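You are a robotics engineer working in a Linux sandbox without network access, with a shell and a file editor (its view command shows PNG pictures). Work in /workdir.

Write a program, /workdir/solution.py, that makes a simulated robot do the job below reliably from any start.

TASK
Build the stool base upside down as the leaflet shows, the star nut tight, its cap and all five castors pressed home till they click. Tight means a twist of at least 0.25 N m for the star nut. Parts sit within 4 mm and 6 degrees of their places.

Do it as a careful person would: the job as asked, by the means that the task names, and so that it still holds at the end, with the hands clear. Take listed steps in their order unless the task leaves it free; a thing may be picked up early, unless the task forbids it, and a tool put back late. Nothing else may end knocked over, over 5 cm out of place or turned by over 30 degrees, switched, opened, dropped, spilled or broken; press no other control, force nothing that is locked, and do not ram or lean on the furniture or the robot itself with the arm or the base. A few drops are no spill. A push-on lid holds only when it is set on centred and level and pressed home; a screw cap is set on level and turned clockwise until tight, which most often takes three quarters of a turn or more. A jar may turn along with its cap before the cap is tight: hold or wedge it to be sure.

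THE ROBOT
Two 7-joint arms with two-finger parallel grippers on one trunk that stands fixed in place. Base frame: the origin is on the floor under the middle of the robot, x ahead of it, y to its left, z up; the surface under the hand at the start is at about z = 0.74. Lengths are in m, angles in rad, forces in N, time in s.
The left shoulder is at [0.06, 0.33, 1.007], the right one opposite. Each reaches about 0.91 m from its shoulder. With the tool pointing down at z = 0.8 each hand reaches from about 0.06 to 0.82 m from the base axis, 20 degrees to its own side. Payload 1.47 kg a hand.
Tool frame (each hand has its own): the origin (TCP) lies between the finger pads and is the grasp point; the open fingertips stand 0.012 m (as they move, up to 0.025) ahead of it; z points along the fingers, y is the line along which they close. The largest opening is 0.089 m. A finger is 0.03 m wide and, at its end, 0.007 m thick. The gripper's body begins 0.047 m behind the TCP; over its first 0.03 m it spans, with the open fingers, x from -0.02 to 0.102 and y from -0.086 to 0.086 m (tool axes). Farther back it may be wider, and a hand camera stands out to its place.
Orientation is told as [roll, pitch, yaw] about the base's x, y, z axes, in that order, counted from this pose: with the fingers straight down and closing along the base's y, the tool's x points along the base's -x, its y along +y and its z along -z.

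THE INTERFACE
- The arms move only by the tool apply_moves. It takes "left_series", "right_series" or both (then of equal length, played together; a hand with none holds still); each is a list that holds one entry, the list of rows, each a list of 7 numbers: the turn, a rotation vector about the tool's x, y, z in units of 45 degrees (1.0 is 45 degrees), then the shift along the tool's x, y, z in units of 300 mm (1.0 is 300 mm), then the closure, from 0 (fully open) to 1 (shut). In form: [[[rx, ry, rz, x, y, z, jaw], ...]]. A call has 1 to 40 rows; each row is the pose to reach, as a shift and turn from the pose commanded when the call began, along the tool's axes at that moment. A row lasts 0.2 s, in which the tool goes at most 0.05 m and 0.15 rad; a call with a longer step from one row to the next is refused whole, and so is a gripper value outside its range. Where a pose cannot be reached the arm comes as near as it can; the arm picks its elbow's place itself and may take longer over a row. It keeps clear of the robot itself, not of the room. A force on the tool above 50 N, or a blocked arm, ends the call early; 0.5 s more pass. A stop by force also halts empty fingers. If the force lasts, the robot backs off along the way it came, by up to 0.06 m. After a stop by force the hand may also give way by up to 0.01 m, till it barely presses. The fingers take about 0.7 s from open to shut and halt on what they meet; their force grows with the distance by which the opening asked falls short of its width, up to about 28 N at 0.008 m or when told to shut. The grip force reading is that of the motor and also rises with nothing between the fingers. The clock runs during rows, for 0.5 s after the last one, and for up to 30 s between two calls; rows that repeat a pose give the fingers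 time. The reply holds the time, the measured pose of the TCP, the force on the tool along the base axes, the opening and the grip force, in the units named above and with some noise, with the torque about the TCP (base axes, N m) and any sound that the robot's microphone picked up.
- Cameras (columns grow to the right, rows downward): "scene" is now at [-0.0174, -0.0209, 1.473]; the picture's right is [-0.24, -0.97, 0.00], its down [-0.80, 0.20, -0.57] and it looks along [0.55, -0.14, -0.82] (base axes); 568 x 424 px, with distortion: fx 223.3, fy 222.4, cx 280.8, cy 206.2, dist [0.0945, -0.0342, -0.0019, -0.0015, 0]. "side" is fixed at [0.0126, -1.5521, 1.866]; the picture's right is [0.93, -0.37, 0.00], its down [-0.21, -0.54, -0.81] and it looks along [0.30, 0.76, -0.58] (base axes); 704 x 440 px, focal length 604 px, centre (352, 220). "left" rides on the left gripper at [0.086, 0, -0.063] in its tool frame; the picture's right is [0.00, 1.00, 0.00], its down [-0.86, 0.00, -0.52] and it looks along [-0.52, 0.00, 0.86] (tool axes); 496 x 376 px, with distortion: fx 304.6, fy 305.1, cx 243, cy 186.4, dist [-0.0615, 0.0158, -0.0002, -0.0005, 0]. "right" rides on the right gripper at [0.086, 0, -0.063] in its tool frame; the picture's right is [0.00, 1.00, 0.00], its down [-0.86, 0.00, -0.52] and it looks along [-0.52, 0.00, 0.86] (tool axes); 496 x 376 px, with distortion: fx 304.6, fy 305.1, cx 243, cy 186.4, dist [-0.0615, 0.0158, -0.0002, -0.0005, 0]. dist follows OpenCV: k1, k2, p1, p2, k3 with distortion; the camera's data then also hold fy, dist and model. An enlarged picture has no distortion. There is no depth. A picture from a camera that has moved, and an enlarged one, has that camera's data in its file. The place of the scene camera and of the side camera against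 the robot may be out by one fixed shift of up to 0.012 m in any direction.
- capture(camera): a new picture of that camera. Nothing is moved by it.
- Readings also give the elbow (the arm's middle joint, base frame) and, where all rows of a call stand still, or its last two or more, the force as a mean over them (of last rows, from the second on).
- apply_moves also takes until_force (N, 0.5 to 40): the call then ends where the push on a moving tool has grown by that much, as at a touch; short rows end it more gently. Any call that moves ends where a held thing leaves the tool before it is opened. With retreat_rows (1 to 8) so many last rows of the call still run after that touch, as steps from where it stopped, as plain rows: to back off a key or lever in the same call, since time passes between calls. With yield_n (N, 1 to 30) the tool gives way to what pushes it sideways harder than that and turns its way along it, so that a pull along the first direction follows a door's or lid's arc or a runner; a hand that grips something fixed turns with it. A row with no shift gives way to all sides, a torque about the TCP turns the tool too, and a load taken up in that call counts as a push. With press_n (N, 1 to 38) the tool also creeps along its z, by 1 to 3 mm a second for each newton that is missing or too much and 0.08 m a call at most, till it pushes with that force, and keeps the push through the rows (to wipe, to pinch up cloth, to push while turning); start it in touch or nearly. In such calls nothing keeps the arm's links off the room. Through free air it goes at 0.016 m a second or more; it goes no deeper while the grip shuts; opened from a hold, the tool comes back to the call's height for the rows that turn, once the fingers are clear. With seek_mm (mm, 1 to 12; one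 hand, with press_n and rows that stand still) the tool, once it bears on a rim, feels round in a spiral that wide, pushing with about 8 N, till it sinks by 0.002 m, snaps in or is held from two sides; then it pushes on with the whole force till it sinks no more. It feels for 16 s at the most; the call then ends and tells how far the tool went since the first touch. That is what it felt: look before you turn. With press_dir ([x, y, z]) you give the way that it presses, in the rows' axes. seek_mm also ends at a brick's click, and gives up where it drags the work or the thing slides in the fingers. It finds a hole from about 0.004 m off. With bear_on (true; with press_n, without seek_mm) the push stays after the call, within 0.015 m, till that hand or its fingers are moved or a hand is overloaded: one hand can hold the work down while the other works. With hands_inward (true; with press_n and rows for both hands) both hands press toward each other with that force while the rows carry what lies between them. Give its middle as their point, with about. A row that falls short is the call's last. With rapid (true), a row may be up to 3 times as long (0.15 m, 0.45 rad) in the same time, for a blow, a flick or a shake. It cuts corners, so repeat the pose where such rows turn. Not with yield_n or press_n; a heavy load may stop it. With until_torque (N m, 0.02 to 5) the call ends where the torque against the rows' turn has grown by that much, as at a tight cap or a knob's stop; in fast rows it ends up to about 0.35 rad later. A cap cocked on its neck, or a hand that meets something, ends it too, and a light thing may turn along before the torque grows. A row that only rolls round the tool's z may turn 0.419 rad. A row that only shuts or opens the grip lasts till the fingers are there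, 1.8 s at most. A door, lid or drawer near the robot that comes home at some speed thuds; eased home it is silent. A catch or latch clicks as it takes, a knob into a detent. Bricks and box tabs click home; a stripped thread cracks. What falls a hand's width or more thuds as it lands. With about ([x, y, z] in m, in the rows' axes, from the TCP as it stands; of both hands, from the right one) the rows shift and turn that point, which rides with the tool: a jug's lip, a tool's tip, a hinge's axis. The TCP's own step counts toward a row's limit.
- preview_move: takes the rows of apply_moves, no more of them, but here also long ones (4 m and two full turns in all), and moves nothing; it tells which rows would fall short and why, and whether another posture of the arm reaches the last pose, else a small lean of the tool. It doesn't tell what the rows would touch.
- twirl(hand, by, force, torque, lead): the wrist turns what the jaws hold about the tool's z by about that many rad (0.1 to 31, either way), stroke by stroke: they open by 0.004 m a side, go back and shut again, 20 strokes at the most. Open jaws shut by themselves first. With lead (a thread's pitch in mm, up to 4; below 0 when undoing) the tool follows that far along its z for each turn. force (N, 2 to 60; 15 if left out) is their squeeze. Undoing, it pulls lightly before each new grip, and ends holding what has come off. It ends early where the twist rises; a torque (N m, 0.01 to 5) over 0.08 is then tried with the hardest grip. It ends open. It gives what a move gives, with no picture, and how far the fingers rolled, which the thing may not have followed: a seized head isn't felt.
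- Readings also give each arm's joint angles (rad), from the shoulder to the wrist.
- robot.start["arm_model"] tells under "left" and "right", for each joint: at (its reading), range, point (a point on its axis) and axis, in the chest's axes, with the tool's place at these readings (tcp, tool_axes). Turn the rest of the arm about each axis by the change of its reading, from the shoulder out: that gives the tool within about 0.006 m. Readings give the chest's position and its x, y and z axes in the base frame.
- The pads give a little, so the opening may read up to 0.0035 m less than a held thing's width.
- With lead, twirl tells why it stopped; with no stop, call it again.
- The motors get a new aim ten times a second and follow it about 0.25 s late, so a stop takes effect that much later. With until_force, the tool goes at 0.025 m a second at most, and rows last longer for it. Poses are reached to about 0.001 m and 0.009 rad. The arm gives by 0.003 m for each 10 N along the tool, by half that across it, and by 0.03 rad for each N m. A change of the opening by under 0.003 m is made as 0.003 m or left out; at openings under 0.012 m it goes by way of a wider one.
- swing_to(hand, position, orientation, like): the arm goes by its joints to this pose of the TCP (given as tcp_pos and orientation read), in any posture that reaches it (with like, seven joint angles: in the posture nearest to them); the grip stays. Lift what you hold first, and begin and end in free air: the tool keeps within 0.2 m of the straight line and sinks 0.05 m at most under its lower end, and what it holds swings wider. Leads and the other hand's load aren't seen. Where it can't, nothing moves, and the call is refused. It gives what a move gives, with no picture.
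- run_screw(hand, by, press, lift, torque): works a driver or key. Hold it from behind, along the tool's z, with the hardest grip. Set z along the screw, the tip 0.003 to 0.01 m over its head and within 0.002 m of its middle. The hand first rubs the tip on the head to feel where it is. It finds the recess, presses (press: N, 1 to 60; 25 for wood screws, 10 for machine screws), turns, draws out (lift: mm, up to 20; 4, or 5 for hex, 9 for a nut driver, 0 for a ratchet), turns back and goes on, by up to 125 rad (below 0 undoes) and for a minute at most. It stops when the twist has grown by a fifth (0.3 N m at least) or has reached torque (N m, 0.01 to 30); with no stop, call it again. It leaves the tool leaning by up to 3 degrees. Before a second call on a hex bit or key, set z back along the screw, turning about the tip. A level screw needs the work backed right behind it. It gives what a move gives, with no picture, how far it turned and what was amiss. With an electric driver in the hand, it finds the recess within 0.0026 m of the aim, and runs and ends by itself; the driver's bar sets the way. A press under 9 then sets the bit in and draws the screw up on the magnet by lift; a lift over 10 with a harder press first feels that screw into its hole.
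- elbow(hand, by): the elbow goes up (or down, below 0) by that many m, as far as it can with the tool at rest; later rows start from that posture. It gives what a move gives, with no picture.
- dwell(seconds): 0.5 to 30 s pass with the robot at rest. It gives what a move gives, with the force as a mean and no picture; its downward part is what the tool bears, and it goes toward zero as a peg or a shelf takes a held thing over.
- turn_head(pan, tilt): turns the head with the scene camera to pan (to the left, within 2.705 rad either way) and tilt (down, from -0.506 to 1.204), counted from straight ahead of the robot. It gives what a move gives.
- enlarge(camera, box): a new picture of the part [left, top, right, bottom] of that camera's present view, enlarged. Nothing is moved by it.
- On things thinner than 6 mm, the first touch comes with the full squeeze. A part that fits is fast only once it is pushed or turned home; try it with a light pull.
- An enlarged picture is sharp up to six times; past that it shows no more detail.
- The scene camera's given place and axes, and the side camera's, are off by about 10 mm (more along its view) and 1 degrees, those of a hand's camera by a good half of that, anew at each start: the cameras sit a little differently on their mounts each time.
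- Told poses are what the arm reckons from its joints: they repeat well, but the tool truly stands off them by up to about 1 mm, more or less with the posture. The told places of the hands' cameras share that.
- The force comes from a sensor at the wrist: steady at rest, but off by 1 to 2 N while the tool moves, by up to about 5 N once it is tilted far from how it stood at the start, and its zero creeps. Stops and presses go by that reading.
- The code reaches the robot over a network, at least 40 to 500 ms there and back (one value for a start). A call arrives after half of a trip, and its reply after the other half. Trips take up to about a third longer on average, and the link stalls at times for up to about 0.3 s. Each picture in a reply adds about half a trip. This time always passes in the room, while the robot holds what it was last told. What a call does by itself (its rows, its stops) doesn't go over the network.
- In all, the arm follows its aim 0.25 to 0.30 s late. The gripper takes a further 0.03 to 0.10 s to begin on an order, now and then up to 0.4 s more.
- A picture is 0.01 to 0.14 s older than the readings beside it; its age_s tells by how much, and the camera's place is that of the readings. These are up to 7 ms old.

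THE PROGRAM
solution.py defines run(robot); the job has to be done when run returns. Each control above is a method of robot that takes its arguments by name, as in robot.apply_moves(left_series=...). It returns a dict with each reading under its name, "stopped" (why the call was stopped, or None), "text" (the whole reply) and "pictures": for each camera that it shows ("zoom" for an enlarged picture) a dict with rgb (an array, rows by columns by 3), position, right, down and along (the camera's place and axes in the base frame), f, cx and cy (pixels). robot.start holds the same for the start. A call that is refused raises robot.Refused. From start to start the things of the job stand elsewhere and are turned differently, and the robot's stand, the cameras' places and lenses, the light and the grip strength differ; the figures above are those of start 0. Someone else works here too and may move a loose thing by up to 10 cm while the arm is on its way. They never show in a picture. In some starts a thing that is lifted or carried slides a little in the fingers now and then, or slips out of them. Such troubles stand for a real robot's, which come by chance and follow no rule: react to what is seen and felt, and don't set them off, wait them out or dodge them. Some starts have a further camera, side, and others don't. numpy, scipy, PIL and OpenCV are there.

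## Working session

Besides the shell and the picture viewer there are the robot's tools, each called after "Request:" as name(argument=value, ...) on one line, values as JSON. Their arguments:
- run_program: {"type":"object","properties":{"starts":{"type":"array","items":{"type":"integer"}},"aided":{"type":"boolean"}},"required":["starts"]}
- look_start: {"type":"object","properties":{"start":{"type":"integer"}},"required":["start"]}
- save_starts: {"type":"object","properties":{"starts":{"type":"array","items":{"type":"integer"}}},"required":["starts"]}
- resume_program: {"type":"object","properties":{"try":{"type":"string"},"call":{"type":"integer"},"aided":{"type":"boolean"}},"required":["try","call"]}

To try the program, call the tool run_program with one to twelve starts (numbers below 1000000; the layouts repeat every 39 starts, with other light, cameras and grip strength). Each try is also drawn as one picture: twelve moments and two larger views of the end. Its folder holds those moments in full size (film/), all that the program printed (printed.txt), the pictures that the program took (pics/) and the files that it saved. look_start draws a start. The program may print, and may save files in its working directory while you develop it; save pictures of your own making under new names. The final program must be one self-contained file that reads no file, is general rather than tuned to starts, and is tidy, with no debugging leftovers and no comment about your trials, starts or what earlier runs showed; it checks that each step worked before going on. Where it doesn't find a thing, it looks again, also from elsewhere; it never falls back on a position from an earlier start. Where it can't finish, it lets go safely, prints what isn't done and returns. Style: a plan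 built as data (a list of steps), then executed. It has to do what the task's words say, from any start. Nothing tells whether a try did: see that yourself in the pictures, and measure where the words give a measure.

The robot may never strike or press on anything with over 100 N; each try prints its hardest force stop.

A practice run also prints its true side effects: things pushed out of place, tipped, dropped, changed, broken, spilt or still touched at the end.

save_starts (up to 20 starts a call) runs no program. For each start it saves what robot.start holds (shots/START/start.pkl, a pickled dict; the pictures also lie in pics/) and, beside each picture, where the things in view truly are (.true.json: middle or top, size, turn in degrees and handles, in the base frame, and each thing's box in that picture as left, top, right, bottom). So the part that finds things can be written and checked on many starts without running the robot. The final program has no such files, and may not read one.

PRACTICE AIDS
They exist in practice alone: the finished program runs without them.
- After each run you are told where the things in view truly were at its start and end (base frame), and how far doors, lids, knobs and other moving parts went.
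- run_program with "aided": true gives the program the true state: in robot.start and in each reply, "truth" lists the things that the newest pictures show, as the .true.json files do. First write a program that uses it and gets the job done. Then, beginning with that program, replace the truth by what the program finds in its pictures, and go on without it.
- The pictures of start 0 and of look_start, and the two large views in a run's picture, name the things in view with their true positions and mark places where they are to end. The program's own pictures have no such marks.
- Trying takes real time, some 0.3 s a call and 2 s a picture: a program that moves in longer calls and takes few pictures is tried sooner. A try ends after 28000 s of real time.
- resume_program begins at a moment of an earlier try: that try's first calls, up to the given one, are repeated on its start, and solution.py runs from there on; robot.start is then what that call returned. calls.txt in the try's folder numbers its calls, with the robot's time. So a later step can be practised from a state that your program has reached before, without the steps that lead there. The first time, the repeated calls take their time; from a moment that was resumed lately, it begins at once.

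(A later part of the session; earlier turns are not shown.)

```bash
cd /workdir/dev; cat src/45_hands.py
```

```text
WIDEST = 0.0889
CRUISE = 0.105      # a hand and its load cross the bench at least this high over it


@lru_cache(maxsize=None)
def hand_points(gap_mm):
    """Points on the fingers at this opening, and on the rest of the hand, in the tool's frame."""
    solids = finger_solids(gap_mm * MM)
    fingers = Shape(solids[:2] + solids[3:5]).skin(3.5 * MM)
    return fingers, np.vstack([Shape([solids[2], solids[5]]).skin(8 * MM), Shape(HAND_SOLIDS).skin(14 * MM)])


@lru_cache(maxsize=None)
def skin_of(shape):
    return shape.skin(5 * MM)


def tool_at(position, yaw, lean=0.0):
    """A tool pose with the camera on the side of yaw; lean tips the fingers from straight down toward that side."""
    return shift(*position) @ turn(Z, yaw + np.pi) @ FINGERS_DOWN @ turn(Y, lean)


def camera_on(point, distance, yaw, lean):
    """The tool pose that aims its camera at a point."""
    tool = tool_at([0, 0, 0], yaw, lean)
    camera = tool @ CAMERA_MOUNT
    return shift(*np.asarray(point) - distance * camera[:3, 2] - camera[:3, 3]) @ tool


class Terrain:
    """Heights over the bench, as they are and spread sideways, for telling what a hand would meet."""
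    SPREADS = (0, 2, 4, 6, 10, 24, 64)

    def __init__(self, bench, *but, extra=()):
        heights = relief([*bench.bodies(*but), *extra], bench.level)
        for leaflet in bench.all("leaflet"):
            heights[GRID[..., 0] > carry(leaflet.pose, LEAFLET.corners)[:, 0].max()] = 2.0
        self.maps = {spread: grown(heights, spread * MM / CELL) if spread < 20 else
                     cv2.dilate(heights, np.ones((spread + 1,) * 2, np.uint8)) for spread in self.SPREADS}

    def headroom(self, poses, points, spreads):
        """For each spread and pose, how high the lowest of the points is over the terrain."""
        poses = np.asarray(poses, np.float32)
        moved = points.astype(np.float32) @ poses[:, :3, :3].transpose(0, 2, 1) + poses[:, None, :3, 3]
        index = cells(moved)
        return np.array([(moved[..., 2] - self.maps[spread][index]).min(1) for spread in spreads])

    def crowding(self, poses, gaps):
        """A cost for the hand in each pose, with its fingers at all these openings; infinite where it collides."""
        fingers, rest = (np.vstack(points) for points in zip(*(hand_points(round(gap / MM)) for gap in gaps)))
        tight = self.headroom(poses, fingers, (2, 4, 6, 10)) < 0.7 * MM
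        near = self.headroom(poses, rest, (4, 10, 24))
        cost = np.array([2.0, 0.6, 0.25]) @ tight[1:] + 0.8 * (near[1] < 8 * MM) + 0.2 * (near[2] < 12 * MM)
        return np.where(tight[0] | (near[0] < 4 * MM), np.inf, cost)

    def arm_clear(self, chain, joints):
        """Whether forearm and wrist stay off the terrain in each posture."""
        links = chain.links(joints)
        return (links[..., 2] - 0.06 > self.maps[64][cells(links)]).all(1)


class Arm:
    """One arm with its gripper and camera."""

    def __init__(self, robot, name, readings):
        self.robot, self.name, self.readings = robot, name, readings
        self.side = 1 if name == "left" else -1
        self.chain, self.lens = Chain(robot.start, name), Lens()
        self.pose = self.told_pose()
        self.note_mount(robot.start["pictures"][name])
        self.jaw = 0.0
        self.sounds = ""
        self.load, self.hold = None, None       # the thing in the fingers, and its pose in the tool's frame
        self.rest = tool_at([0.28, 0.56 * self.side, 1.06], 0.3 * self.side, 20 * DEG)

    def read(self, key):
        return np.array(self.readings[f"{self.name}_{key}"])

    @property
    def gap(self):
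        return float(self.read("finger_gap"))

    def told_pose(self):
        pose = shift(*self.read("tcp_pos"))
        pose[:3, :3] = Rotation.from_euler("xyz", self.read("orientation")).as_matrix()
        return pose @ FINGERS_DOWN

    def note_mount(self, picture):
        self.lens.offsets.append(difference(self.told_pose() @ CAMERA_MOUNT, camera_pose(picture)))

    def ask(self, control, **arguments):
        try:
            reply = getattr(self.robot, control)(**arguments)
        except self.robot.Refused as refusal:
            raise Refusal(f"the robot refused {control}: {refusal}") from refusal
        self.sounds += str(reply.get("heard") or "")
        return reply

    def now_at(self, pose):
        self.pose = pose
        if self.load:
            self.load.pose = pose @ self.hold

    def call(self, control, goal=None, **arguments):
        """Runs a control that moves.  The pose asked for is kept as the tool's pose if the tool got there."""
        reply = self.ask(control, **arguments)
        self.readings.update(reply)
        told = self.told_pose()
        miss = np.ones(6) if goal is None or reply["stopped"] else difference(goal, told)
        self.now_at(goal if length(miss[:3]) < 1.3 * MM and length(miss[3:]) < 0.015 else told)
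        debug_call(self, control, arguments, reply)
        if self.load and self.jaw == 1 and self.gap < 5 * MM:
            name, self.load = self.load.name, None
            raise Trouble(f"the {name} slipped out of the fingers")
        return reply

    def move(self, goal, stride=0.04, settle=1, **options):
        """A straight move, at so many metres a row."""
        step = difference(self.pose, goal)
        count = int(np.clip(np.ceil(max(length(step[:3]) / stride, length(step[3:]) / 0.12)), 1, 40 - settle))
        scale = np.concatenate([step[3:] / (45 * DEG), step[:3] / 0.3])
        rows = [[*(scale * min(k / count, 1)).tolist(), self.jaw] for k in range(1, count + settle + 1)]
        return self.call("apply_moves", goal, **{f"{self.name}_series": [rows]}, **options)

    def glide(self, goal, stride=0.04, settle=1):
        """A straight move through free air."""
        for _ in range(2):
            stopped = self.move(goal, stride, settle)["stopped"]
            if stopped:
                break
            if apart(self.pose, goal) < 4 * MM:
                return
        raise Trouble(f"the {self.name} hand did not get where it was sent ({stopped or 'out of reach'})")

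    def set_gap(self, gap):
        self.jaw = float(np.clip(1 - gap / WIDEST, 0, 1))
        return self.move(self.pose)

    def open_wide(self):
        if self.gap < WIDEST - 4 * MM:
            self.set_gap(WIDEST)

    def press(self, force, rows, **options):
        """Pushes straight down with this force."""
        return self.move(self.pose, settle=rows, press_n=force, press_dir=(-self.pose[2, :3]).tolist(), **options)

    @property
    def clicked(self):
        return "click" in self.sounds or "snap" in self.sounds

    def look(self, point=None, radius=0.0):
        """A picture, enlarged about a point so that it still shows a radius round it."""
        start = self.robot.start["pictures"][self.name]
        size = np.array(start["rgb"].shape[1::-1], float)
        corner, extent = np.zeros(2), size
        if point is not None:
            local = carry(inv(self.pose @ self.lens.mount @ self.lens.error), point)
            depth = max(local[2], 0.03)
            extent = size * np.clip(2 * start["f"] * radius / depth / size[1], 0.25, 1)
            corner = np.clip([start["cx"], start["cy"]] + start["f"] * local[:2] / depth - extent / 2, 0, size - extent)
        reply = self.ask("enlarge", camera=self.name, box=np.concatenate([corner, corner + extent]).round().tolist())
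        self.note_mount(reply["pictures"]["zoom"])
        view = View(reply["pictures"]["zoom"], self.lens, self.gap)
        debug_look(self, view, reply)
        self.now_at(view.tool)
        return view

    def bulk(self):
        """Points on the hand and its load, in the tool's frame."""
        points = list(hand_points(round(self.gap / MM / 4) * 4))
        return np.vstack(points + ([carry(self.hold, skin_of(self.load.kind.shape))] if self.load else []))

    def reach(self, goals, terrain, rise=0.0):
        """The posture and the strain for each goal, which the hand is to leave again straight upward."""
        goals = np.asarray(goals)
        joints, strain = self.chain.solve(goals)
        strain[~terrain.arm_clear(self.chain, joints)] = np.inf
        if rise:
            above, arrived = self.chain.descend(shift(z=rise) @ goals, joints, 10, 0.08)
            strain = np.where(arrived, np.maximum(strain, self.chain.strain(above)), np.inf)
        return joints, strain

    def swing(self, goal, joints):
        angles = Rotation.from_matrix((goal @ FINGERS_DOWN)[:3, :3]).as_euler("xyz")
        reply = self.call("swing_to", None, hand=self.name, position=goal[:3, 3].tolist(),
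                          orientation=angles.tolist(), like=joints.tolist())
        if reply["stopped"] or apart(self.pose, goal) > 6 * MM:
            raise Trouble(f"the {self.name} arm did not swing through ({reply['stopped']})")

    def unwind(self):
        """Rolls the wrist away from the end of its range."""
        angle = self.read("joint angles")[6]
        excess = angle - np.clip(angle, self.chain.low[6] + 0.6, self.chain.high[6] - 0.6)
        if excess:
            self.move(self.pose @ turn(Z, -excess * self.chain.axes[6] @ self.chain.tool[:3, 2]))

    def way_to(self, goal, posture, detour, height, terrain):
        """Stops (pose, posture) on a way that crosses at this height; none if it does not keep off the terrain."""
        points = self.bulk()
        first, last = (lifted(pose, max(0.0, height - carry(pose, points)[:, 2].min())) for pose in (self.pose, goal))
        ends, arrived = self.chain.descend(np.array([first, last]), np.array([self.read("joint angles"), posture]), 10, 0.0)
        postures = [ends[0], *(self.chain.solve([pose])[0][0] for pose in detour), ends[1]]
        way = np.vstack([np.linspace(a, b, 30) for a, b in zip(postures[:-1], postures[1:])])
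        room = terrain.headroom(self.chain.forward(way)[0], points, (24,))[0]
        clear = room.min() > min(0.012, room[0] - 0.002, room[-1] - 0.002) and terrain.arm_clear(self.chain, way[2:-2]).all()
        return list(zip([first, *detour, last], postures)) if arrived.all() and clear else []

    def travel(self, goal, bench, terrain):
        """Up, across by the joints and down to a goal."""
        postures, strain = self.chain.solve([goal])
        if np.isinf(strain[0]):
            raise Trouble(f"the {self.name} hand cannot reach its goal")
        detours = [[]] + [[tool_at([0.42, y * self.side, 1.08], yaw)] for y in (0.3, 0.1) for yaw in (0.0, 1.6, -1.6)]
        for detour, extra in itertools.product(detours, (0.0, 0.04, 0.09)):
            stops = self.way_to(goal, postures[0], detour, bench.level + CRUISE + extra, terrain)
            if not stops:
                continue
            if apart(stops[0][0], self.pose) > 2 * MM:
                self.glide(stops[0][0], 0.03, 0)
            try:
                for stop in stops[1:]:
                    self.swing(*stop)
            except Refusal:
                debug("refused", len(detour), extra, self.read("joint angles"), stop[1])
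                continue
            if apart(goal, self.pose) > 3 * MM:
                self.glide(goal, 0.03)
            return
        raise Trouble(f"no free way for the {self.name} hand")
```

```bash
cd /workdir/dev; cat src/50_plan.py
```

```text
# ------------------------------------------------------------------------------------------- planning

SLOTS = [turn(Z, 72 * DEG * k) @ shift(0.120) for k in range(5)]
STACK = {"plate": 38 * MM, "washer": 51 * MM, "nut": 53.5 * MM, "cap": 68.5 * MM}
SOCKET = np.array([75, 0, 30]) * MM
STEM_ROOT = np.array([17, 0, -31]) * MM
# The point with which each part enters the assembly, and how far it then sinks.
MOUTH = {"leg": np.array([-80, 0, 7]) * MM, "castor": np.array([17, 0, -53]) * MM, **dict.fromkeys(STACK, np.zeros(3))}
ENTRY = {"leg": 31 * MM, "castor": 22 * MM, **{name: 76 * MM - height for name, height in STACK.items()}}
TURNING_HAND = Shape([drum(112, 0, 420)])       # the space that a hand sweeps as it turns the nut
SAFE_MARGIN = 0.12          # loads are carried and set down this far inside the bench's edge, where they can be
WASHER_DROP = 6 * MM        # the fingertips reach under the washer, so it is let go this high over its seat


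def spun_like(place, pose, pivot):
    """A place, turned about the upright line through a pivot so that it heads like a pose."""
    return turned_at(place, turn(Z, rotvec(pose @ inv(place))[2]), carry(place, pivot))


def places_for(name, bench):
    """The poses, in the hub's frame, that the next part of a kind may take."""
    fitted = bench.fitted(name)
    if name == "leg":
        return [slot for slot in SLOTS if all(apart(slot, leg.place) > 0.05 for leg in fitted)]
    if name == "castor":
        sockets = [carry(leg.place, SOCKET) for leg in bench.all("leg")]
        return [shift(*socket) @ turn(Z, yaw) @ shift(*-STEM_ROOT) for socket in sockets
                for yaw in np.arange(0, 360, 20) * DEG
                if all(length(carry(castor.place, STEM_ROOT) - socket) > 0.05 for castor in fitted)]
    return [shift(z=STACK[name]) @ turn(Z, yaw) for yaw in np.arange(0, 360, 20) * DEG]


def home_place(thing):
    """The place of a fitted part once it is all the way down."""
    name, mouth = thing.name, MOUTH[thing.name]
    height = {"leg": 0.0, "castor": SOCKET[2] - STEM_ROOT[2], **STACK}[name] + mouth[2]
    return lifted(thing.place, height - carry(thing.place, mouth)[2])


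def pinches(thing):
    """Ways to pinch a thing, in its frame and in mm: middle, closing line, width, points of contact, cost."""
    def patch(u, us, v, vs):
        return np.array([a * u + b * v for a in us for b in vs])

    name, up = thing.name, thing.pose[2, :3]
    if name == "leg":
        along = np.arange(-14, 15, 4)
        return [([x, 0, 27 - 0.1 * (x + 15)], Y, 29 - 0.063 * x, patch(X, along, Z, range(-8, 6, 2)), abs(x + 20) / 50)
                for x in (-40, -28, -15, 0, 15, 30, 42)]
    if name == "castor":
        found = [([0, 0, 0], Y, 47, patch(X, range(-12, 13, 4), Z, range(-12, 13, 4)), 0.2)] * int(abs(up[1]) < 0.7)
        for angle in np.arange(0, 180, 15) * DEG:
            line = turn(Y, angle)[:3, 0]
            for offset in (0, 8 * np.sign(up[1])):
                found.append(([0, offset, 0], line, 51, patch(Y, np.arange(-21, 22, 3) - offset, X, [0]),
                              0.02 * abs(offset)))
        return found
    width, low, high = {"hub": (10, 50, 75), "plate": (40, 3, 13), "washer": (30, 0, 2), "nut": (42, 6, 14),
                        "cap": (18, 0, 11)}[name]
    contact = patch(Z, np.linspace(low - high, high - low, 9) / 2, X, [0])
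    if name == "nut":
        return [(turn(Z, a)[:3, 0] * 1.1 + [0, 0, 10], turn(Z, a)[:3, 0], width,
                 patch(Z, range(-4, 5), turn(Z, a)[:3, 1], [-9, 9]), 0.0) for a in np.arange(0, 360, 72) * DEG]
    level = heading(np.cross(up, Z)) if abs(up[2]) < 0.99 else 0.0
    return [([0, 0, (low + high) / 2], turn(Z, level + a)[:3, 0], width, contact, 0.0)
            for a in np.arange(0, 180, 20) * DEG]


@dataclass
class Grasp:
    tool: np.ndarray        # the tool's pose in the thing's frame
    width: float
    opening: float
    cost: float
    roll: float = 0.0       # the hand comes turned this far about a leg's length; the leg turns as the fingers close

    @property
    def approach(self):
        return turned_at(self.tool, turn(X, self.roll), [0, 0, 0.022])


def grasps(thing, terrain):
    """The grasps of a thing that are clear of it and of all else, as the hand comes straight down."""
    found, up = [], thing.pose[2, :3]
    own = Terrain(Bench(0.0))
    own.maps[0] = relief([thing.body], 0.0)
    for middle, line, width, contact, cost in pinches(thing):
        roll = abs(line @ up)
        if roll > 0.25:
            continue
        down = unit(line * (line @ up) - up)
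        if thing.kind.period < 360 and abs(up[2]) > 0.7:
            down = -np.sign(up[2]) * Z
        group = []
        for sign, lean in itertools.product((1, -1), (0, 15, -15, 30, -30, 45, -45, 55, -55)):
            axes = frame(np.multiply(middle, MM), np.cross(sign * line, down), sign * line, down) @ turn(Y, lean * DEG)
            local = contact @ axes[:3, :3]
            options = []
            for depth, side in itertools.product((0, 2, 3.5, 5, 8, 12, 17), (0, 6, -6, 12, -12) if lean else (0,)):
                held = ((local[:, 2] < depth - 0.5) & (np.abs(local[:, 0] + side) < 14.5)).mean()
                if held > (0.2 if thing.name == "washer" else 0.35) and depth < local[:, 2].max() + 7:
                    tool = axes @ shift(-side * MM, 0, depth * MM - finger_reach(width * MM))
                    options.append((cost + 2 * (1 - held) + 0.02 * abs(side) + 0.4 / (depth + 1) + 3 * roll, tool))
            group += options
        if not group:
            continue
        costs, tools = np.array([cost for cost, _ in group]), np.array([tool for _, tool in group])
        best, openings = np.full(len(group), np.inf), np.zeros(len(group))
        for spare, extra in ((14, 0.0), (7, 0.5)):
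            gaps = (width + 5) * MM, (width + spare) * MM
            fingers = np.vstack([points for gap in gaps for points in hand_points(round(gap / MM))])
            crowding = extra + terrain.crowding(thing.pose @ tools, gaps)
            crowding[own.headroom(thing.pose @ tools, fingers, (0,))[0] < 0.5 * MM] = np.inf
            openings[crowding < best] = gaps[1]
            best = np.minimum(best, crowding)
        taken = set()
        for k in np.argsort(costs + best):
            key = tuple(tools[k][:3, :3].round(2).ravel())
            if np.isfinite(best[k]) and key not in taken:
                taken.add(key)
                found.append(Grasp(tools[k], width * MM, openings[k], costs[k] + best[k]))
    return found


def rolled(options, leg, terrain):
    """Grasps for a leg that lies too far off for the hand to stand square over it."""
    found = [replace(grasp, opening=grasp.width + 26 * MM, roll=roll * DEG, cost=grasp.cost + abs(roll) / 8)
             for grasp in options for roll in (10, -10, 17, -17, 24, -24)]
    return [grasp for grasp in found
            if np.isfinite(terrain.crowding([leg.pose @ grasp.approach], (grasp.width + 5 * MM, grasp.opening))[0])]


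def lean_of(tools):
    """The angle between the fingers and straight down."""
    return np.arccos(np.clip(-tools[..., 2, 2], -1, 1))


def fitting_cost(name, grasp):
    """How ill a grasp suits the fitting of a part; infinite where it will not do."""
    lean = lean_of(grasp.tool)
    if name == "leg":
        return np.inf if lean > 35 * DEG or grasp.tool[0, 0] > 0 else 2 * lean
    if name == "castor":
        return np.inf if lean > 62 * DEG else 1.2 * lean + 3 * abs(grasp.tool[2, 1])
    return np.inf if lean > {"nut": 1, "cap": 17}.get(name, 32) * DEG else 3 * lean


@dataclass
class Transfer:
    arm: Arm
    thing: Thing
    grasp: Grasp
    goal: int       # index into the goals that were offered
    cost: float


def plan_transfer(arms, thing, goals, terrain, fitting, goal_costs=0.0):
    """The best hand, grasp and goal for taking a thing to one of some poses, or None."""
    if not len(goals):
        return None
    options = [replace(grasp, cost=grasp.cost + (fitting_cost(thing.name, grasp) if fitting else 0))
               for grasp in grasps(thing, terrain)]
    options = [grasp for grasp in options if np.isfinite(grasp.cost)]
    goals = shift(z=WASHER_DROP * (thing.name == "washer")) @ np.asarray(goals)
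    best = best_transfer(arms, thing, options, goals, goal_costs, terrain)
    if best is None and thing.name == "leg":
        return best_transfer(arms, thing, rolled(options, thing, terrain), goals, goal_costs, terrain)
    return best


def best_transfer(arms, thing, options, goals, goal_costs, terrain):
    best = None
    for arm in arms if options else []:
        picks = thing.pose @ np.array([grasp.approach for grasp in options])
        costs = arm.reach(picks, terrain, CRUISE)[1] + [grasp.cost for grasp in options] + 0.6 * lean_of(picks)
        pairs = []
        for k in np.argsort(costs)[:40]:
            places = goals @ options[k].tool
            usable = np.flatnonzero(lean_of(places) < 62 * DEG)
            if np.isinf(costs[k]) or not len(usable):
                continue
            gaps = options[k].width, options[k].width + 8 * MM
            total = costs[k] + (0.6 * lean_of(places) + goal_costs)[usable] + terrain.crowding(places[usable], gaps)
            pairs += [(cost, k, goal) for cost, goal in zip(total, usable) if np.isfinite(cost)]
        pairs.sort()
        for start in range(0, min(len(pairs), 600), 150):
            batch = pairs[start:start + 150]
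            if best and batch[0][0] >= best.cost:
                break
            strains = arm.reach([goals[goal] @ options[k].tool for _, k, goal in batch], terrain, CRUISE)[1]
            for (cost, k, goal), strain in zip(batch, strains):
                if cost + strain < (best.cost if best else np.inf):
                    best = Transfer(arm, thing, options[k], goal, cost + strain)
    return best


def plan_tightening(bench, arms):
    """The hand that is to turn the nut and the side of its camera; the leg that the other holds, and how."""
    hub, terrain = bench.hub.pose, Terrain(bench)
    holds = []
    for leg in bench.all("leg"):
        around = Terrain(bench, leg, extra=[(TURNING_HAND, hub)])
        holds += [(leg, grasp) for grasp in grasps(leg, around) if grasp.tool[0, 3] > 0.025]
    yaws = np.arange(0, 360, 30) * DEG
    choices = []
    for turner, holder in (arms, arms[::-1]) if holds else []:
        joints, strain = turner.reach([tool_at(hub[:3, 3] + 0.085 * Z, yaw) for yaw in yaws], terrain, 0.05)
        postures, costs = holder.reach([leg.pose @ grasp.tool for leg, grasp in holds], terrain, CRUISE)
        turning = turner.chain.links(joints)[strain.argmin()]
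        between = length(holder.chain.links(postures)[:, :, None] - turning).min((1, 2))
        costs += strain.min() + [grasp.cost + lean_of(grasp.tool) for _, grasp in holds] + 30 * np.clip(0.26 - between, 0, 1)
        choices.append((costs.min(), turner, yaws[strain.argmin()], *holds[costs.argmin()]))
        debug("tightening", turner.name, costs.min(), between[costs.argmin()], lean_of(choices[-1][-1].tool) / DEG)
    cost, *choice = min(choices, key=lambda item: item[0], default=(np.inf,))
    if np.isinf(cost):
        raise Trouble("there is no way to hold the base and turn the nut")
    return choice


def star_points():
    """Points along the finished base, in the hub's frame, and the room that each needs round it."""
    radii = np.array([60, 75, 90, 105, 120, 135, 150, 165, 180, 195])
    rooms = np.array([24, 36, 38, 38, 38, 30, 22, 20, 20, 22])
    points = np.vstack([[0, 0, 0], *fivefold([np.outer(radii, X)])])
    return points * MM, np.concatenate([[68], np.tile(rooms, 5)]) * MM


def in_the_way(bench, pose, hub_only=False):
    """The loose parts that lie where a base with its hub in this pose is to be built."""
    points, rooms = star_points()
    count = 1 if hub_only else None

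    def hinders(thing):
        if (room_in(~footprint([thing.body]))[cells(carry(pose, points[:count]))] < rooms[:count] - 5 * MM).any():
            return True
        hemmed_in = not hub_only and thing.name != "leg" and length((thing.middle - pose[:3, 3])[:2]) < 0.22
        return hemmed_in and not grasps(thing, Terrain(Bench(bench.level), extra=finished_base(pose)))

    return [thing for thing in bench.things if thing.free and thing.name != "hub" and hinders(thing)]


def choose_site(bench, arms):
    """Where to build: on the bench, within reach, off the fixtures, with the least to clear away."""
    points, rooms = star_points()
    hub = bench.hub.pose
    x, y, yaw = np.mgrid[0.34:0.70:0.01, -0.24:0.24:0.01, 0:72 * DEG:4 * DEG].reshape(3, -1)
    x, y, yaw = np.append(x, hub[0, 3]), np.append(y, hub[1, 3]), np.append(yaw, heading(hub[:3, 0]))
    spots = (x + 1j * y)[:, None] + np.exp(1j * yaw)[:, None] * (points[:, 0] + 1j * points[:, 1])
    index = cells(np.stack([spots.real, spots.imag], -1))
    cost = np.where(np.arange(len(x)) < len(x) - 1, 1.2, 0.0)
    cost += 100 * np.clip(0.03 - room_in(bench.top)[index].min(1), 0, 1) + 50 * (room_in(bench.top)[index].min(1) < 0.012)
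    for arm in arms:
        stretch = np.abs(spots - complex(*arm.chain.points[0, :2]))
        cost += 25 * np.clip(stretch[:, 0] - 0.57, 0, 1) + 10 * np.clip(0.3 - stretch.min(1), 0, 1)
    for thing in bench.things:
        if thing is bench.hub:
            continue
        spare = (room_in(~footprint([thing.body]))[index] - rooms).min(1)
        if thing.kind.loose:
            under_hub = room_in(~footprint([thing.body]))[index[0][:, 0], index[1][:, 0]] < rooms[0]
            cost += np.where(under_hub | (thing.name != "leg"), 1.0, 0.3) * (spare < 0)
        else:
            wanted = 0.05 if thing.name == "leaflet" else 0.01
            cost += 50 * (spare < -4 * MM) + 1.0 * np.clip(1 - spare / wanted, 0, 2)
    best = cost.argmin()
    debug("site", x[best], y[best], yaw[best] / DEG, cost[best], "stay", cost[-1])
    return shift(x[best], y[best], bench.level) @ turn(Z, yaw[best])


def finished_base(site):
    """The bodies of the hub, its legs and the plate as they will stand."""
    return [(HUB, site), (PLATE, lifted(site, STACK["plate"]))] + [(LEG, site @ slot) for slot in SLOTS]


def spare_places(bench, arms, thing, site):
    """Poses on the bench, roomy and within easy reach, in which a thing may be set aside; and their costs."""
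    kind = thing.kind
    taken = footprint(bench.bodies(thing))
    if site is not None:
        taken |= footprint(finished_base(site), 0.012) | (length(GRID - site[:2, 3]) < 0.15)
    room = np.minimum(room_in(~taken), room_in(bench.top) + 0.02)
    shoulders = np.array([arm.chain.points[0, :2] for arm in arms])
    stretch = np.min([np.abs(length(GRID - shoulder) - 0.45) for shoulder in shoulders], 0)
    merit = np.minimum(room, kind.shape.radius + 0.05) - 0.5 * np.clip(stretch - 0.08, 0, 1)
    merit -= 0.05 * length(GRID - thing.middle[:2]) + 0.2 * np.clip(SAFE_MARGIN - room_in(bench.top), 0, 1)
    merit[~bench.inside(0.04)] = -np.inf
    poses, costs = [], []
    for _ in range(14):
        best = np.unravel_index(merit.argmax(), merit.shape)
        spot = GRID[best]
        merit[length(GRID - spot) < 0.07] = -np.inf
        outward = unit(spot - shoulders[length(shoulders - spot).argmin()])
        for rest, yaw in itertools.product(kind.rests, np.arange(0, 360, 30) * DEG):
            pose = kind.resting(rest, *spot, bench.level, yaw)
            points = carry(pose, skin_of(kind.shape))
            spare = room[cells(points)].min()
            if spare > 0.008 and bench.inside(0.015)[cells(points)].all():
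                upset = 0.0 if kind.name == "castor" else 4 * (1 - pose[2, 2])
                poses.append(pose)
                costs.append(2.5 * max(1 - spare / 0.05, 0) + 12 * max(stretch[best] - 0.08, 0) + upset
                             + 0.8 * pose[:2, 2] @ outward + length(spot - thing.middle[:2]))
    return poses, np.array(costs)
```

```bash
cd /workdir/dev; cat src/60_seeing.py src/70_handling.py
```

```text
# --------------------------------------------------------------------------------------------- seeing

SURVEY = {"left": [(0.42, 0.12), (0.70, 0.12), (0.70, 0.40), (0.42, 0.40)],
          "right": [(0.42, -0.48), (0.70, -0.48), (0.70, -0.18), (0.42, -0.18)]}
SURVEY_VARIANTS = [(0, 0, 0), (0.03, -0.04, 8 * DEG), (-0.05, 0.04, -8 * DEG)]
STRAIGHT_DOWN = 31 * DEG        # the lean at which a hand's camera looks straight down
IN_FINGERS = np.array([1.2 * MM, 1.2 * MM, 1.2 * MM, 1 * DEG, 4 * DEG, 3 * DEG])
SHIFTED = np.array([5 * MM, 5 * MM, 0.3 * MM, 0.05 * DEG, 0.05 * DEG, 3 * DEG])
SEATED = np.array([0.2 * MM, 0.2 * MM, 8 * MM, 0.1 * DEG, 0.1 * DEG, 15 * DEG])
SIDEWAYS = np.array([0.003 * MM, 3 * MM, 2 * MM, 0.02 * DEG, 0.02 * DEG, 0.02 * DEG])


class Lookout:
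    """The two arms, and what their cameras have shown of the bench."""

    def __init__(self, robot):
        readings = dict(robot.start)
        self.arms = [Arm(robot, name, readings) for name in HANDS]
        self.bench = Bench(0.74)
        self.calibrated = False
        self.surveys = 0
        self.mirages = []       # things that a closer look did not find; the next survey passes them over

    def terrain(self, *but, extra=()):
        return Terrain(self.bench, *but, *[arm.load for arm in self.arms], extra=extra)

    def other(self, arm):
        return self.arms[arm is self.arms[0]]

    def nearest_arm(self, thing):
        return min(self.arms, key=lambda arm: length(arm.chain.points[0] - thing.middle))

    def park(self, arm):
        if apart(arm.pose, arm.rest) > 0.02:
            arm.travel(arm.rest, self.bench, self.terrain())

    def travel(self, arm, goal):
        self.park(self.other(arm))
        arm.travel(goal, self.bench, self.terrain())

    def viewpoints(self, arm, point, distance, *but):
        """Tool poses from which the camera sees a point freely, the directions of sight, and their costs."""
        terrain = self.terrain(*but)
        poses = np.array([camera_on(point, distance, yaw * DEG, lean * DEG)
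                          for yaw in range(0, 360, 30) for lean in (45, 31, 15, 0, -15)])
        sights = (poses @ CAMERA_MOUNT)[:, :3, 2]
        joints, costs = arm.reach(poses, terrain, 0.03)
        costs += self.terrain().crowding(shift(z=-0.015) @ poses, [WIDEST]) + 0.8 * length(sights[:, :2])
        rays = point - sights[:, None] * np.linspace(0.015, distance, 30)[:, None]
        costs += 2.0 * (rays[..., 2] < terrain.maps[6][cells(rays)]).any(1)
        return poses, sights, costs + 0.12 * length(joints - arm.read("joint angles"))

    def close_views(self, arm, point, radius, count, *but):
        """Close pictures of a point and a radius round it, from different sides; none if it is out of reach."""
        arm.open_wide()
        poses, sights, costs = self.viewpoints(arm, point, 0.17 + 0.5 * radius, *but)
        if np.isinf(costs.min()):
            poses, sights, costs = self.viewpoints(arm, point, 0.30, *but)
        views = []
        while len(views) < count and np.isfinite(costs.min()):
            best = costs.argmin()
            self.travel(arm, poses[best])
            views.append(arm.look(point, radius + 0.02))
            costs = costs + 6 * np.clip(0.65 - length(sights - sights[best]), 0, 1)
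        return views

    def two_views(self, thing, arm=None):
        return self.close_views(arm or self.nearest_arm(thing), thing.middle, thing.kind.shape.radius, 2, thing)

    def photograph_bench(self):
        """Pictures of the whole bench, each time from other places."""
        views = []
        ahead, aside, lean = SURVEY_VARIANTS[self.surveys % len(SURVEY_VARIANTS)]
        self.surveys += 1
        for arm in self.arms:
            self.park(self.other(arm))
            arm.open_wide()
            for x, y in SURVEY[arm.name]:
                self.travel(arm, camera_on([x + ahead, y + aside, self.bench.level], 0.42, 0.0, STRAIGHT_DOWN + lean))
                views.append(arm.look())
            if arm.lens.bench_hue is None:
                arm.lens.bench_hue = learn_bench_hue(views[-4:], self.bench.level)
        return views

    def calibrate_camera(self, arm, survey):
        """Sees the hub from all sides, and works out from that how the camera sits on the hand."""
        hub = self.bench.hub
        poses, _, costs = self.viewpoints(arm, hub.middle, 0.21, hub)
        offsets = (poses @ CAMERA_MOUNT)[:, :3, :3].reshape(len(poses), -1)
        views = [view for view in survey if view.lens is arm.lens and view.shows(view.project(hub.middle), 40)]
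        novelty = np.full(len(poses), 2.5)
        for _ in range(5):
            best = np.argmin(np.where(costs < 3.5, costs, np.inf) * 0.3 - novelty)
            novelty = np.minimum(novelty, length(offsets - offsets[best]) + length(poses[:, :3, 2] - poses[best, :3, 2]))
            self.travel(arm, poses[best])
            views.append(arm.look(hub.middle, 0.095))
        guesses = [lifted(hub.pose, z * MM) @ turn(Z, yaw * DEG) for z in (-14, -7, 0, 7, 14) for yaw in (-3, 0, 3)]
        fits = [(view, *locate(alone(HUB), guesses, [view], 0.04, LEVEL, keep=2)) for view in views]
        for view, pose, agreement in fits:
            debug_fit("cal", [view], [(HUB, pose)])
        good = [(view, pose) for view, pose, agreement in fits if agreement > 0.45]
        if len(good) < 4:
            raise Trouble("the hub was not seen well enough to calibrate on")
        error, pose, misses = calibrate(*zip(*good), self.bench.level)
        debug("calibration", arm.name, (difference(np.eye(4), error) * 1000).round(1), pose[:3, 3], misses.round(1), np.round([f[2] for f in fits], 2))
        if np.sort(misses)[-2] > 2.0:
            raise Trouble("the views of the hub disagree")
        arm.lens.error, hub.pose = error, pose
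        return pose[2, 3]

    def get_bearings(self):
        """Surveys the bench and calibrates both cameras."""
        bench = self.bench
        views = self.photograph_bench()
        bench.things = []
        bench.find_top(views, 25)
        for name in ("leaflet", "hub"):
            bench.find(KINDS[name], views, calibrated=False)
        bench.level = np.mean([self.calibrate_camera(arm, views) for arm in self.arms[::-1]])
        bench.hub.pose[2, 3], bench.hub.sure = bench.level, True
        bench.find_top(views, 8)
        self.calibrated = True
        self.take_stock(views, [bench.hub])

    def take_stock(self, views, known):
        """Finds all but the known things, and looks closer at what matches poorly."""
        bench = self.bench
        bench.things, mirages, self.mirages = known, self.mirages, []
        for _ in range(3):
            for kind in KINDS.values():
                bench.find(kind, views, mirages)
            doubtful = [thing for thing in bench.things if thing.free and not thing.sure and thing.score < 0.75]
            unreal = [thing for thing in doubtful if not self.examine(thing)]
            if not unreal:
                return
            mirages += unreal
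            bench.things = [thing for thing in bench.things if thing not in unreal]

    def find_base(self, views):
        """Finds the hub with all that is fitted to it, which may have been moved."""
        bench = self.bench
        members = [(thing.kind.shape, thing.place) for thing in bench.assembly()]
        near = facing(views, bench.hub.middle)
        pose, agreement = fit(members, bench.hub.pose, near, RESTING)
        guesses = [bench.hub.pose @ turn(Z, yaw * DEG) for yaw in range(-60, 61, 2)]
        moved, better = locate(members, guesses, near, 0.11, RESTING)
        debug("resurvey", (difference(bench.hub.pose, pose) * 1000).round(1), agreement, (difference(bench.hub.pose, moved) * 1000).round(1), better)
        if max(agreement, better) < 0.3:
            raise Trouble("the base was not found again")
        bench.move_assembly(moved if better > agreement + 0.03 else pose)

    def examine(self, thing, arm=None):
        """Looks closely at a loose thing and finds how it lies; tells whether it is there."""
        kind, bench = thing.kind, self.bench
        views = self.two_views(thing, arm)
        if not views:
            return False
        members, others = alone(kind.shape), bench.bodies(thing)
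        x, y = thing.middle[:2]
        yaws = heading(thing.pose[:3, 0]) + LEG_YAWS if kind.name == "leg" else None
        pose, agreement = locate(members, bench.guesses(kind, x, y, thing, yaws=yaws), views, 0.015, RESTING, others)
        debug("examine", kind.name, carry(pose, kind.middle), round(tilt_of(pose) / DEG), agreement)
        leaning = [fit(members, start, views, LOOSE, others) for start in (pose, thing.pose)]
        if agreement < 0.62:
            guesses = [kind.resting(way, x, y, level) for way in kind.any_way(pose) for level in bench.supports(x, y, thing)]
            leaning += [locate(members, guesses, order, 0.022, LOOSE, others, 8) for order in (views, views[::-1])]
        free, better = best_of(leaning, members, views, others)
        rise = np.abs(carry(free, kind.shape.corners) - carry(pose, kind.shape.corners))[:, 2].max()
        debug("   leaning", carry(free, kind.middle), round(tilt_of(free) / DEG), better, rise)
        if better > agreement + 0.05 and rise > 2.5 * MM:
            pose, agreement = free, better
        debug_fit("exam", views, [(kind.shape, pose)], others)
        if agreement > 0.45:
            thing.pose, thing.sure = pose, True
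        return agreement > 0.45

    def make_sure(self, thing, arm=None):
        if not thing.sure and not self.examine(thing, arm):
            self.mirages.append(thing)
            raise Trouble(f"the {thing.name} is not where it was seen")

    def see_core(self, view):
        """Corrects the pose of the base by its hub, plate and washer; the plate hides how the hub is turned."""
        bench = self.bench
        core = [thing for thing in bench.assembly() if thing.name in ("hub", "plate", "washer")]
        members, others = [(thing.kind.shape, thing.place) for thing in core], bench.bodies(*core)
        freedom = SHIFTED * [1, 1, 1, 1, 1, 0.002 if bench.fitted("plate") else 1]
        pose, agreement = fit(members, bench.hub.pose, [view], freedom, others)
        debug("core", (difference(bench.hub.pose, pose) * 1000).round(2), agreement)
        debug_fit("base", [view], [(s, pose @ p) for s, p in members], others)
        if agreement < 0.4:
            raise Trouble("the base is not where it was seen")
        bench.move_assembly(pose)

    def see_leg(self, leg, views, freedom=SHIFTED, axes=np.eye(3)):
        """Corrects the place of a fitted leg, which has some play in its slot."""
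        bench = self.bench
        pose, agreement = fit(alone(LEG), leg.pose, views, freedom, bench.bodies(leg), (6, 4, 3, 2, 1.5, 1, 0.7), axes)
        debug("leg", (difference(leg.pose, pose) * 1000).round(2), agreement)
        debug_fit("leg", views, [(LEG, pose)], bench.bodies(leg))
        if agreement < 0.35:
            raise Trouble("a leg is not where it was fitted")
        leg.pose, leg.place = pose, inv(bench.hub.pose) @ pose

    def see_socket(self, place, view, side_on):
        """The place of a castor, as corrected by a picture of its socket; side on, it shows no depth."""
        root = carry(self.bench.hub.pose @ place, STEM_ROOT)
        leg = min(self.bench.all("leg"), key=lambda leg: length(carry(leg.pose, SOCKET) - root))
        self.see_leg(leg, [view], SIDEWAYS if side_on else SHIFTED, turn(Z, heading(root - view.pose[:3, 3]))[:3, :3])
        return shift(*carry(leg.place, SOCKET) - carry(place, STEM_ROOT)) @ place

    def see_seat(self, thing, place, views):
        """Looks for a part on its way into a place; if it is there, it counts as fitted as it stands."""
        kind, bench = thing.kind, self.bench
        mouth = shift(*MOUTH[kind.name])
        members, others = [(kind.shape, inv(mouth))], bench.bodies(thing)
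        seat = bench.hub.pose @ place @ mouth
        guesses = [lifted(seat, height) @ turn(Z, yaw) for height in np.arange(0, ENTRY[kind.name], 2.5 * MM)
                   for yaw in ((-2 * DEG, 0, 2 * DEG) if kind.name == "leg" else kind.yaws(UPRIGHT, 9))]
        freedom = SEATED * ([5, 5, 1, 10, 40, 1] if kind.name == "leg" else 1)
        axes = seat[:3, :3]
        starts = [seat, *slide(members, guesses, views[0], 1.5 * MM, others)] if views else [seat]
        pose, agreement = best_of([fit(members, start, views, freedom, others, axes=axes) for start in starts],
                                  members, views, others)
        off = pose[:3, 3] - seat[:3, 3]
        debug("seat", kind.name, (off * 1000).round(2), tilt_of(pose) / DEG, agreement)
        debug_fit("seat", views, [(kind.shape, pose @ inv(mouth))], others)
        if agreement < 0.42 or length(off[:2]) > 3.5 * MM or not -3 * MM < off[2] < ENTRY[kind.name] - 1 * MM:
            return False
        thing.pose = pose @ inv(mouth)
        thing.place = inv(bench.hub.pose) @ thing.pose
        return True

    def see_load(self, arm, view):
        """Corrects the pose of the load in the fingers, where the picture shows it clearly otherwise."""
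        thing, others = arm.load, self.bench.bodies(arm.load)
        members, axes = alone(thing.kind.shape), view.tool[:3, :3]
        size = min(1.0, thing.kind.shape.radius / 0.05) ** 2        # a small thing shows little of its tilt
        freedom = IN_FINGERS * [1, 1, 1, size, size, size]
        kept = fit(members, thing.pose, [view], freedom / 1000, others, (0.7,))[1]
        fits = [(thing.pose, kept + 0.02), fit(members, thing.pose, [view], freedom, others, axes=axes)]
        if max(agreement for _, agreement in fits) < 0.62:
            for x, z, angle in itertools.product((-5, 0, 5), (0, 5, 10), (-12, 0, 12)):
                slid = shift(*axes @ [x * MM, 0, z * MM]) @ turned_at(thing.pose, turn(axes[:, 1], angle * DEG), view.tool[:3, 3])
                pose, agreement = fit(members, slid, [view], freedom, others, axes=axes)
                fits.append((pose, agreement - 0.08))
        pose, agreement = max(fits, key=lambda item: item[1])
        debug("load", (difference(view.tool, pose @ inv(arm.hold)) * 1000).round(2), agreement, kept)
        debug_fit("load", [view], [(thing.kind.shape, pose)], others)
        if agreement < 0.38:
            raise Trouble(f"the {thing.name} is not in the fingers as it was taken")
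        thing.pose, arm.hold = pose, inv(view.tool) @ pose


# ------------------------------------------------------------------------------------------- handling

FEELING_HEIGHT = 0.06       # under this height over its goal, a hand goes down by feel


class Handler(Lookout):
    """Picks things up and puts them down."""

    def __init__(self, robot):
        super().__init__(robot)
        self.site = None

    def look_at_load(self, arm):
        view = arm.look(arm.load.middle, arm.load.kind.shape.radius + 0.012)
        self.see_load(arm, view)
        return view

    def close_on(self, arm, thing, grasp):
        """Goes down from over a thing and pinches it; on a washer that lies flat, the tips slide on its ground."""
        goal = thing.pose @ grasp.approach
        arm.jaw = 1 - grasp.opening / WIDEST
        arm.glide(lifted(goal, FEELING_HEIGHT - 0.01), settle=3)
        grazing = thing.name == "washer" and carry(grasp.tool, [0, 0, finger_reach(grasp.width)])[2] > 0
        if arm.move(goal, 0.005, until_force=6)["stopped"] and apart(arm.pose, goal) > 2.5 * MM:
            raise Trouble(f"the fingers met something on their way down to the {thing.name}")
        if grazing:
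            arm.press(2.5, 6)
            arm.jaw = 1.0
            arm.press(2.5, 8)
        else:
            arm.set_gap(0.0)
        if abs(arm.gap + 1 * MM - grasp.width) > 4 * MM:
            raise Trouble(f"the fingers did not close on the {thing.name}")

    def pick(self, plan):
        arm, thing, grasp = plan.arm, plan.thing, plan.grasp
        debug("pick", thing.name, arm.name, "cost", plan.cost, "lean", lean_of(thing.pose @ grasp.tool) / DEG, lean_of(grasp.tool) / DEG, "roll", grasp.roll / DEG, "open", grasp.opening, carry(inv(grasp.tool), np.zeros(3)))
        arm.open_wide()
        self.travel(arm, lifted(thing.pose @ grasp.approach, FEELING_HEIGHT))
        view = arm.look(thing.middle, thing.kind.shape.radius + 0.012)
        pose, agreement = fit(alone(thing.kind.shape), thing.pose, [view], SHIFTED, self.bench.bodies(thing))
        debug("hover", (difference(thing.pose, pose) * 1000).round(2), agreement)
        debug_fit("hover", [view], [(thing.kind.shape, pose)], self.bench.bodies(thing))
        if agreement < 0.4:
            raise Trouble(f"the {thing.name} is no longer where it was")
        thing.pose = pose
        self.close_on(arm, thing, grasp)
        arm.load, arm.hold = thing, inv(grasp.tool) if grasp.roll else inv(arm.pose) @ thing.pose
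        arm.glide(lifted(arm.pose, 0.035), 0.008)
        self.look_at_load(arm)
        self.draw_in(arm)

    def draw_in(self, arm):
        """Brings a load that hangs near an edge of the bench further in, just clear of what lies there."""
        spot = arm.load.middle[:2]
        inner = GRID[self.bench.inside(SAFE_MARGIN)]
        step = inner[length(inner - spot).argmin()] - spot
        way = np.array([shift(*share * step) @ arm.pose for share in np.linspace(0, 1, 12)])
        rise = max(0.0, 0.008 - self.terrain().headroom(way, arm.bulk(), (10,)).min())
        if length(step) > 0.02 and rise < 0.04 and np.isfinite(arm.reach([lifted(way[-1], rise)], self.terrain(), CRUISE)[1][0]):
            if rise > 1 * MM:
                arm.glide(lifted(way[0], rise), 0.015, 0)
            arm.glide(lifted(way[-1], rise), 0.02, 0)

    def release(self, arm):
        """Opens the fingers a little and draws them up and away."""
        arm.load = None
        arm.set_gap(arm.gap + 9 * MM)
        arm.glide(lifted(arm.pose, 0.05), 0.015, 0)

    def set_down(self, arm, goal):
        thing = arm.load
        self.travel(arm, lifted(goal @ inv(arm.hold), FEELING_HEIGHT))
        self.look_at_load(arm)
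        arm.glide(lifted(goal @ inv(arm.hold), FEELING_HEIGHT - 0.01), 0.01, 0)
        arm.move(lifted(goal @ inv(arm.hold), 0.008), 0.005, 0, until_force=4)
        if thing.pose[2, 3] - goal[2, 3] > 0.012:
            raise Trouble(f"the {thing.name} met something on its way down")
        arm.move(lifted(goal @ inv(arm.hold), -0.003), 0.0015, until_force=3)
        self.release(arm)
        thing.pose, thing.sure = goal, False

    def set_aside(self, thing):
        """Moves a thing to a roomy place, the right way up if it can; tells whether there was a way."""
        self.make_sure(thing)
        goals, costs = spare_places(self.bench, self.arms, thing, self.site)
        plan = plan_transfer(self.arms, thing, goals, self.terrain(thing), False, costs)
        if plan:
            debug("aside", thing.name, thing.middle, "->", carry(goals[plan.goal], thing.kind.middle), tilt_of(goals[plan.goal]) / DEG)
            self.pick(plan)
            self.set_down(plan.arm, goals[plan.goal])
        return plan is not None

    def shift_away(self, thing):
        """Sets a thing aside, or else a neighbour that hinders the fingers."""
        neighbours = sorted((other for other in self.bench.things if other.free and other is not thing and
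                             (footprint([other.body]) & footprint([thing.body], 0.08)).any()),
                            key=lambda other: length(other.middle - thing.middle))
        if not any(self.set_aside(one) for one in [thing, *neighbours]):
            raise Trouble(f"there is no way to take hold of the {thing.name}")

    def put_back(self, arm):
        """Gets rid of the load, at a roomy place."""
        goals, costs = spare_places(self.bench, self.arms, arm.load, self.site)
        tools, terrain = np.reshape(goals, (-1, 4, 4)) @ inv(arm.hold), self.terrain()
        usable = np.flatnonzero(lean_of(tools) < 62 * DEG)
        if len(usable):
            costs = (costs + lean_of(tools))[usable] + terrain.crowding(tools[usable], (arm.gap, arm.gap + 9 * MM))
            costs += arm.reach(tools[usable], terrain, CRUISE)[1]
        if not len(usable) or np.isinf(costs.min()):
            raise Trouble(f"there is no room to put down the {arm.load.name}")
        self.set_down(arm, goals[usable[costs.argmin()]])

    def free_hands(self):
        """Lets go of what stands on the bench, lifts both hands and puts down what they carry."""
        for arm in self.arms:
            if not arm.load and arm.jaw == 1 and arm.gap > 5 * MM:
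                arm.set_gap(arm.gap + 9 * MM)
            if arm.pose[2, 3] < self.bench.level + 0.16:
                arm.move(lifted(arm.pose, 0.06), 0.01)
            if not arm.load:
                arm.unwind()
        for arm in sorted(self.arms, key=lambda arm: arm.pose[2, 3]):
            if not arm.load:
                self.park(arm)
        for arm in self.arms:
            if arm.load:
                self.put_back(arm)
```

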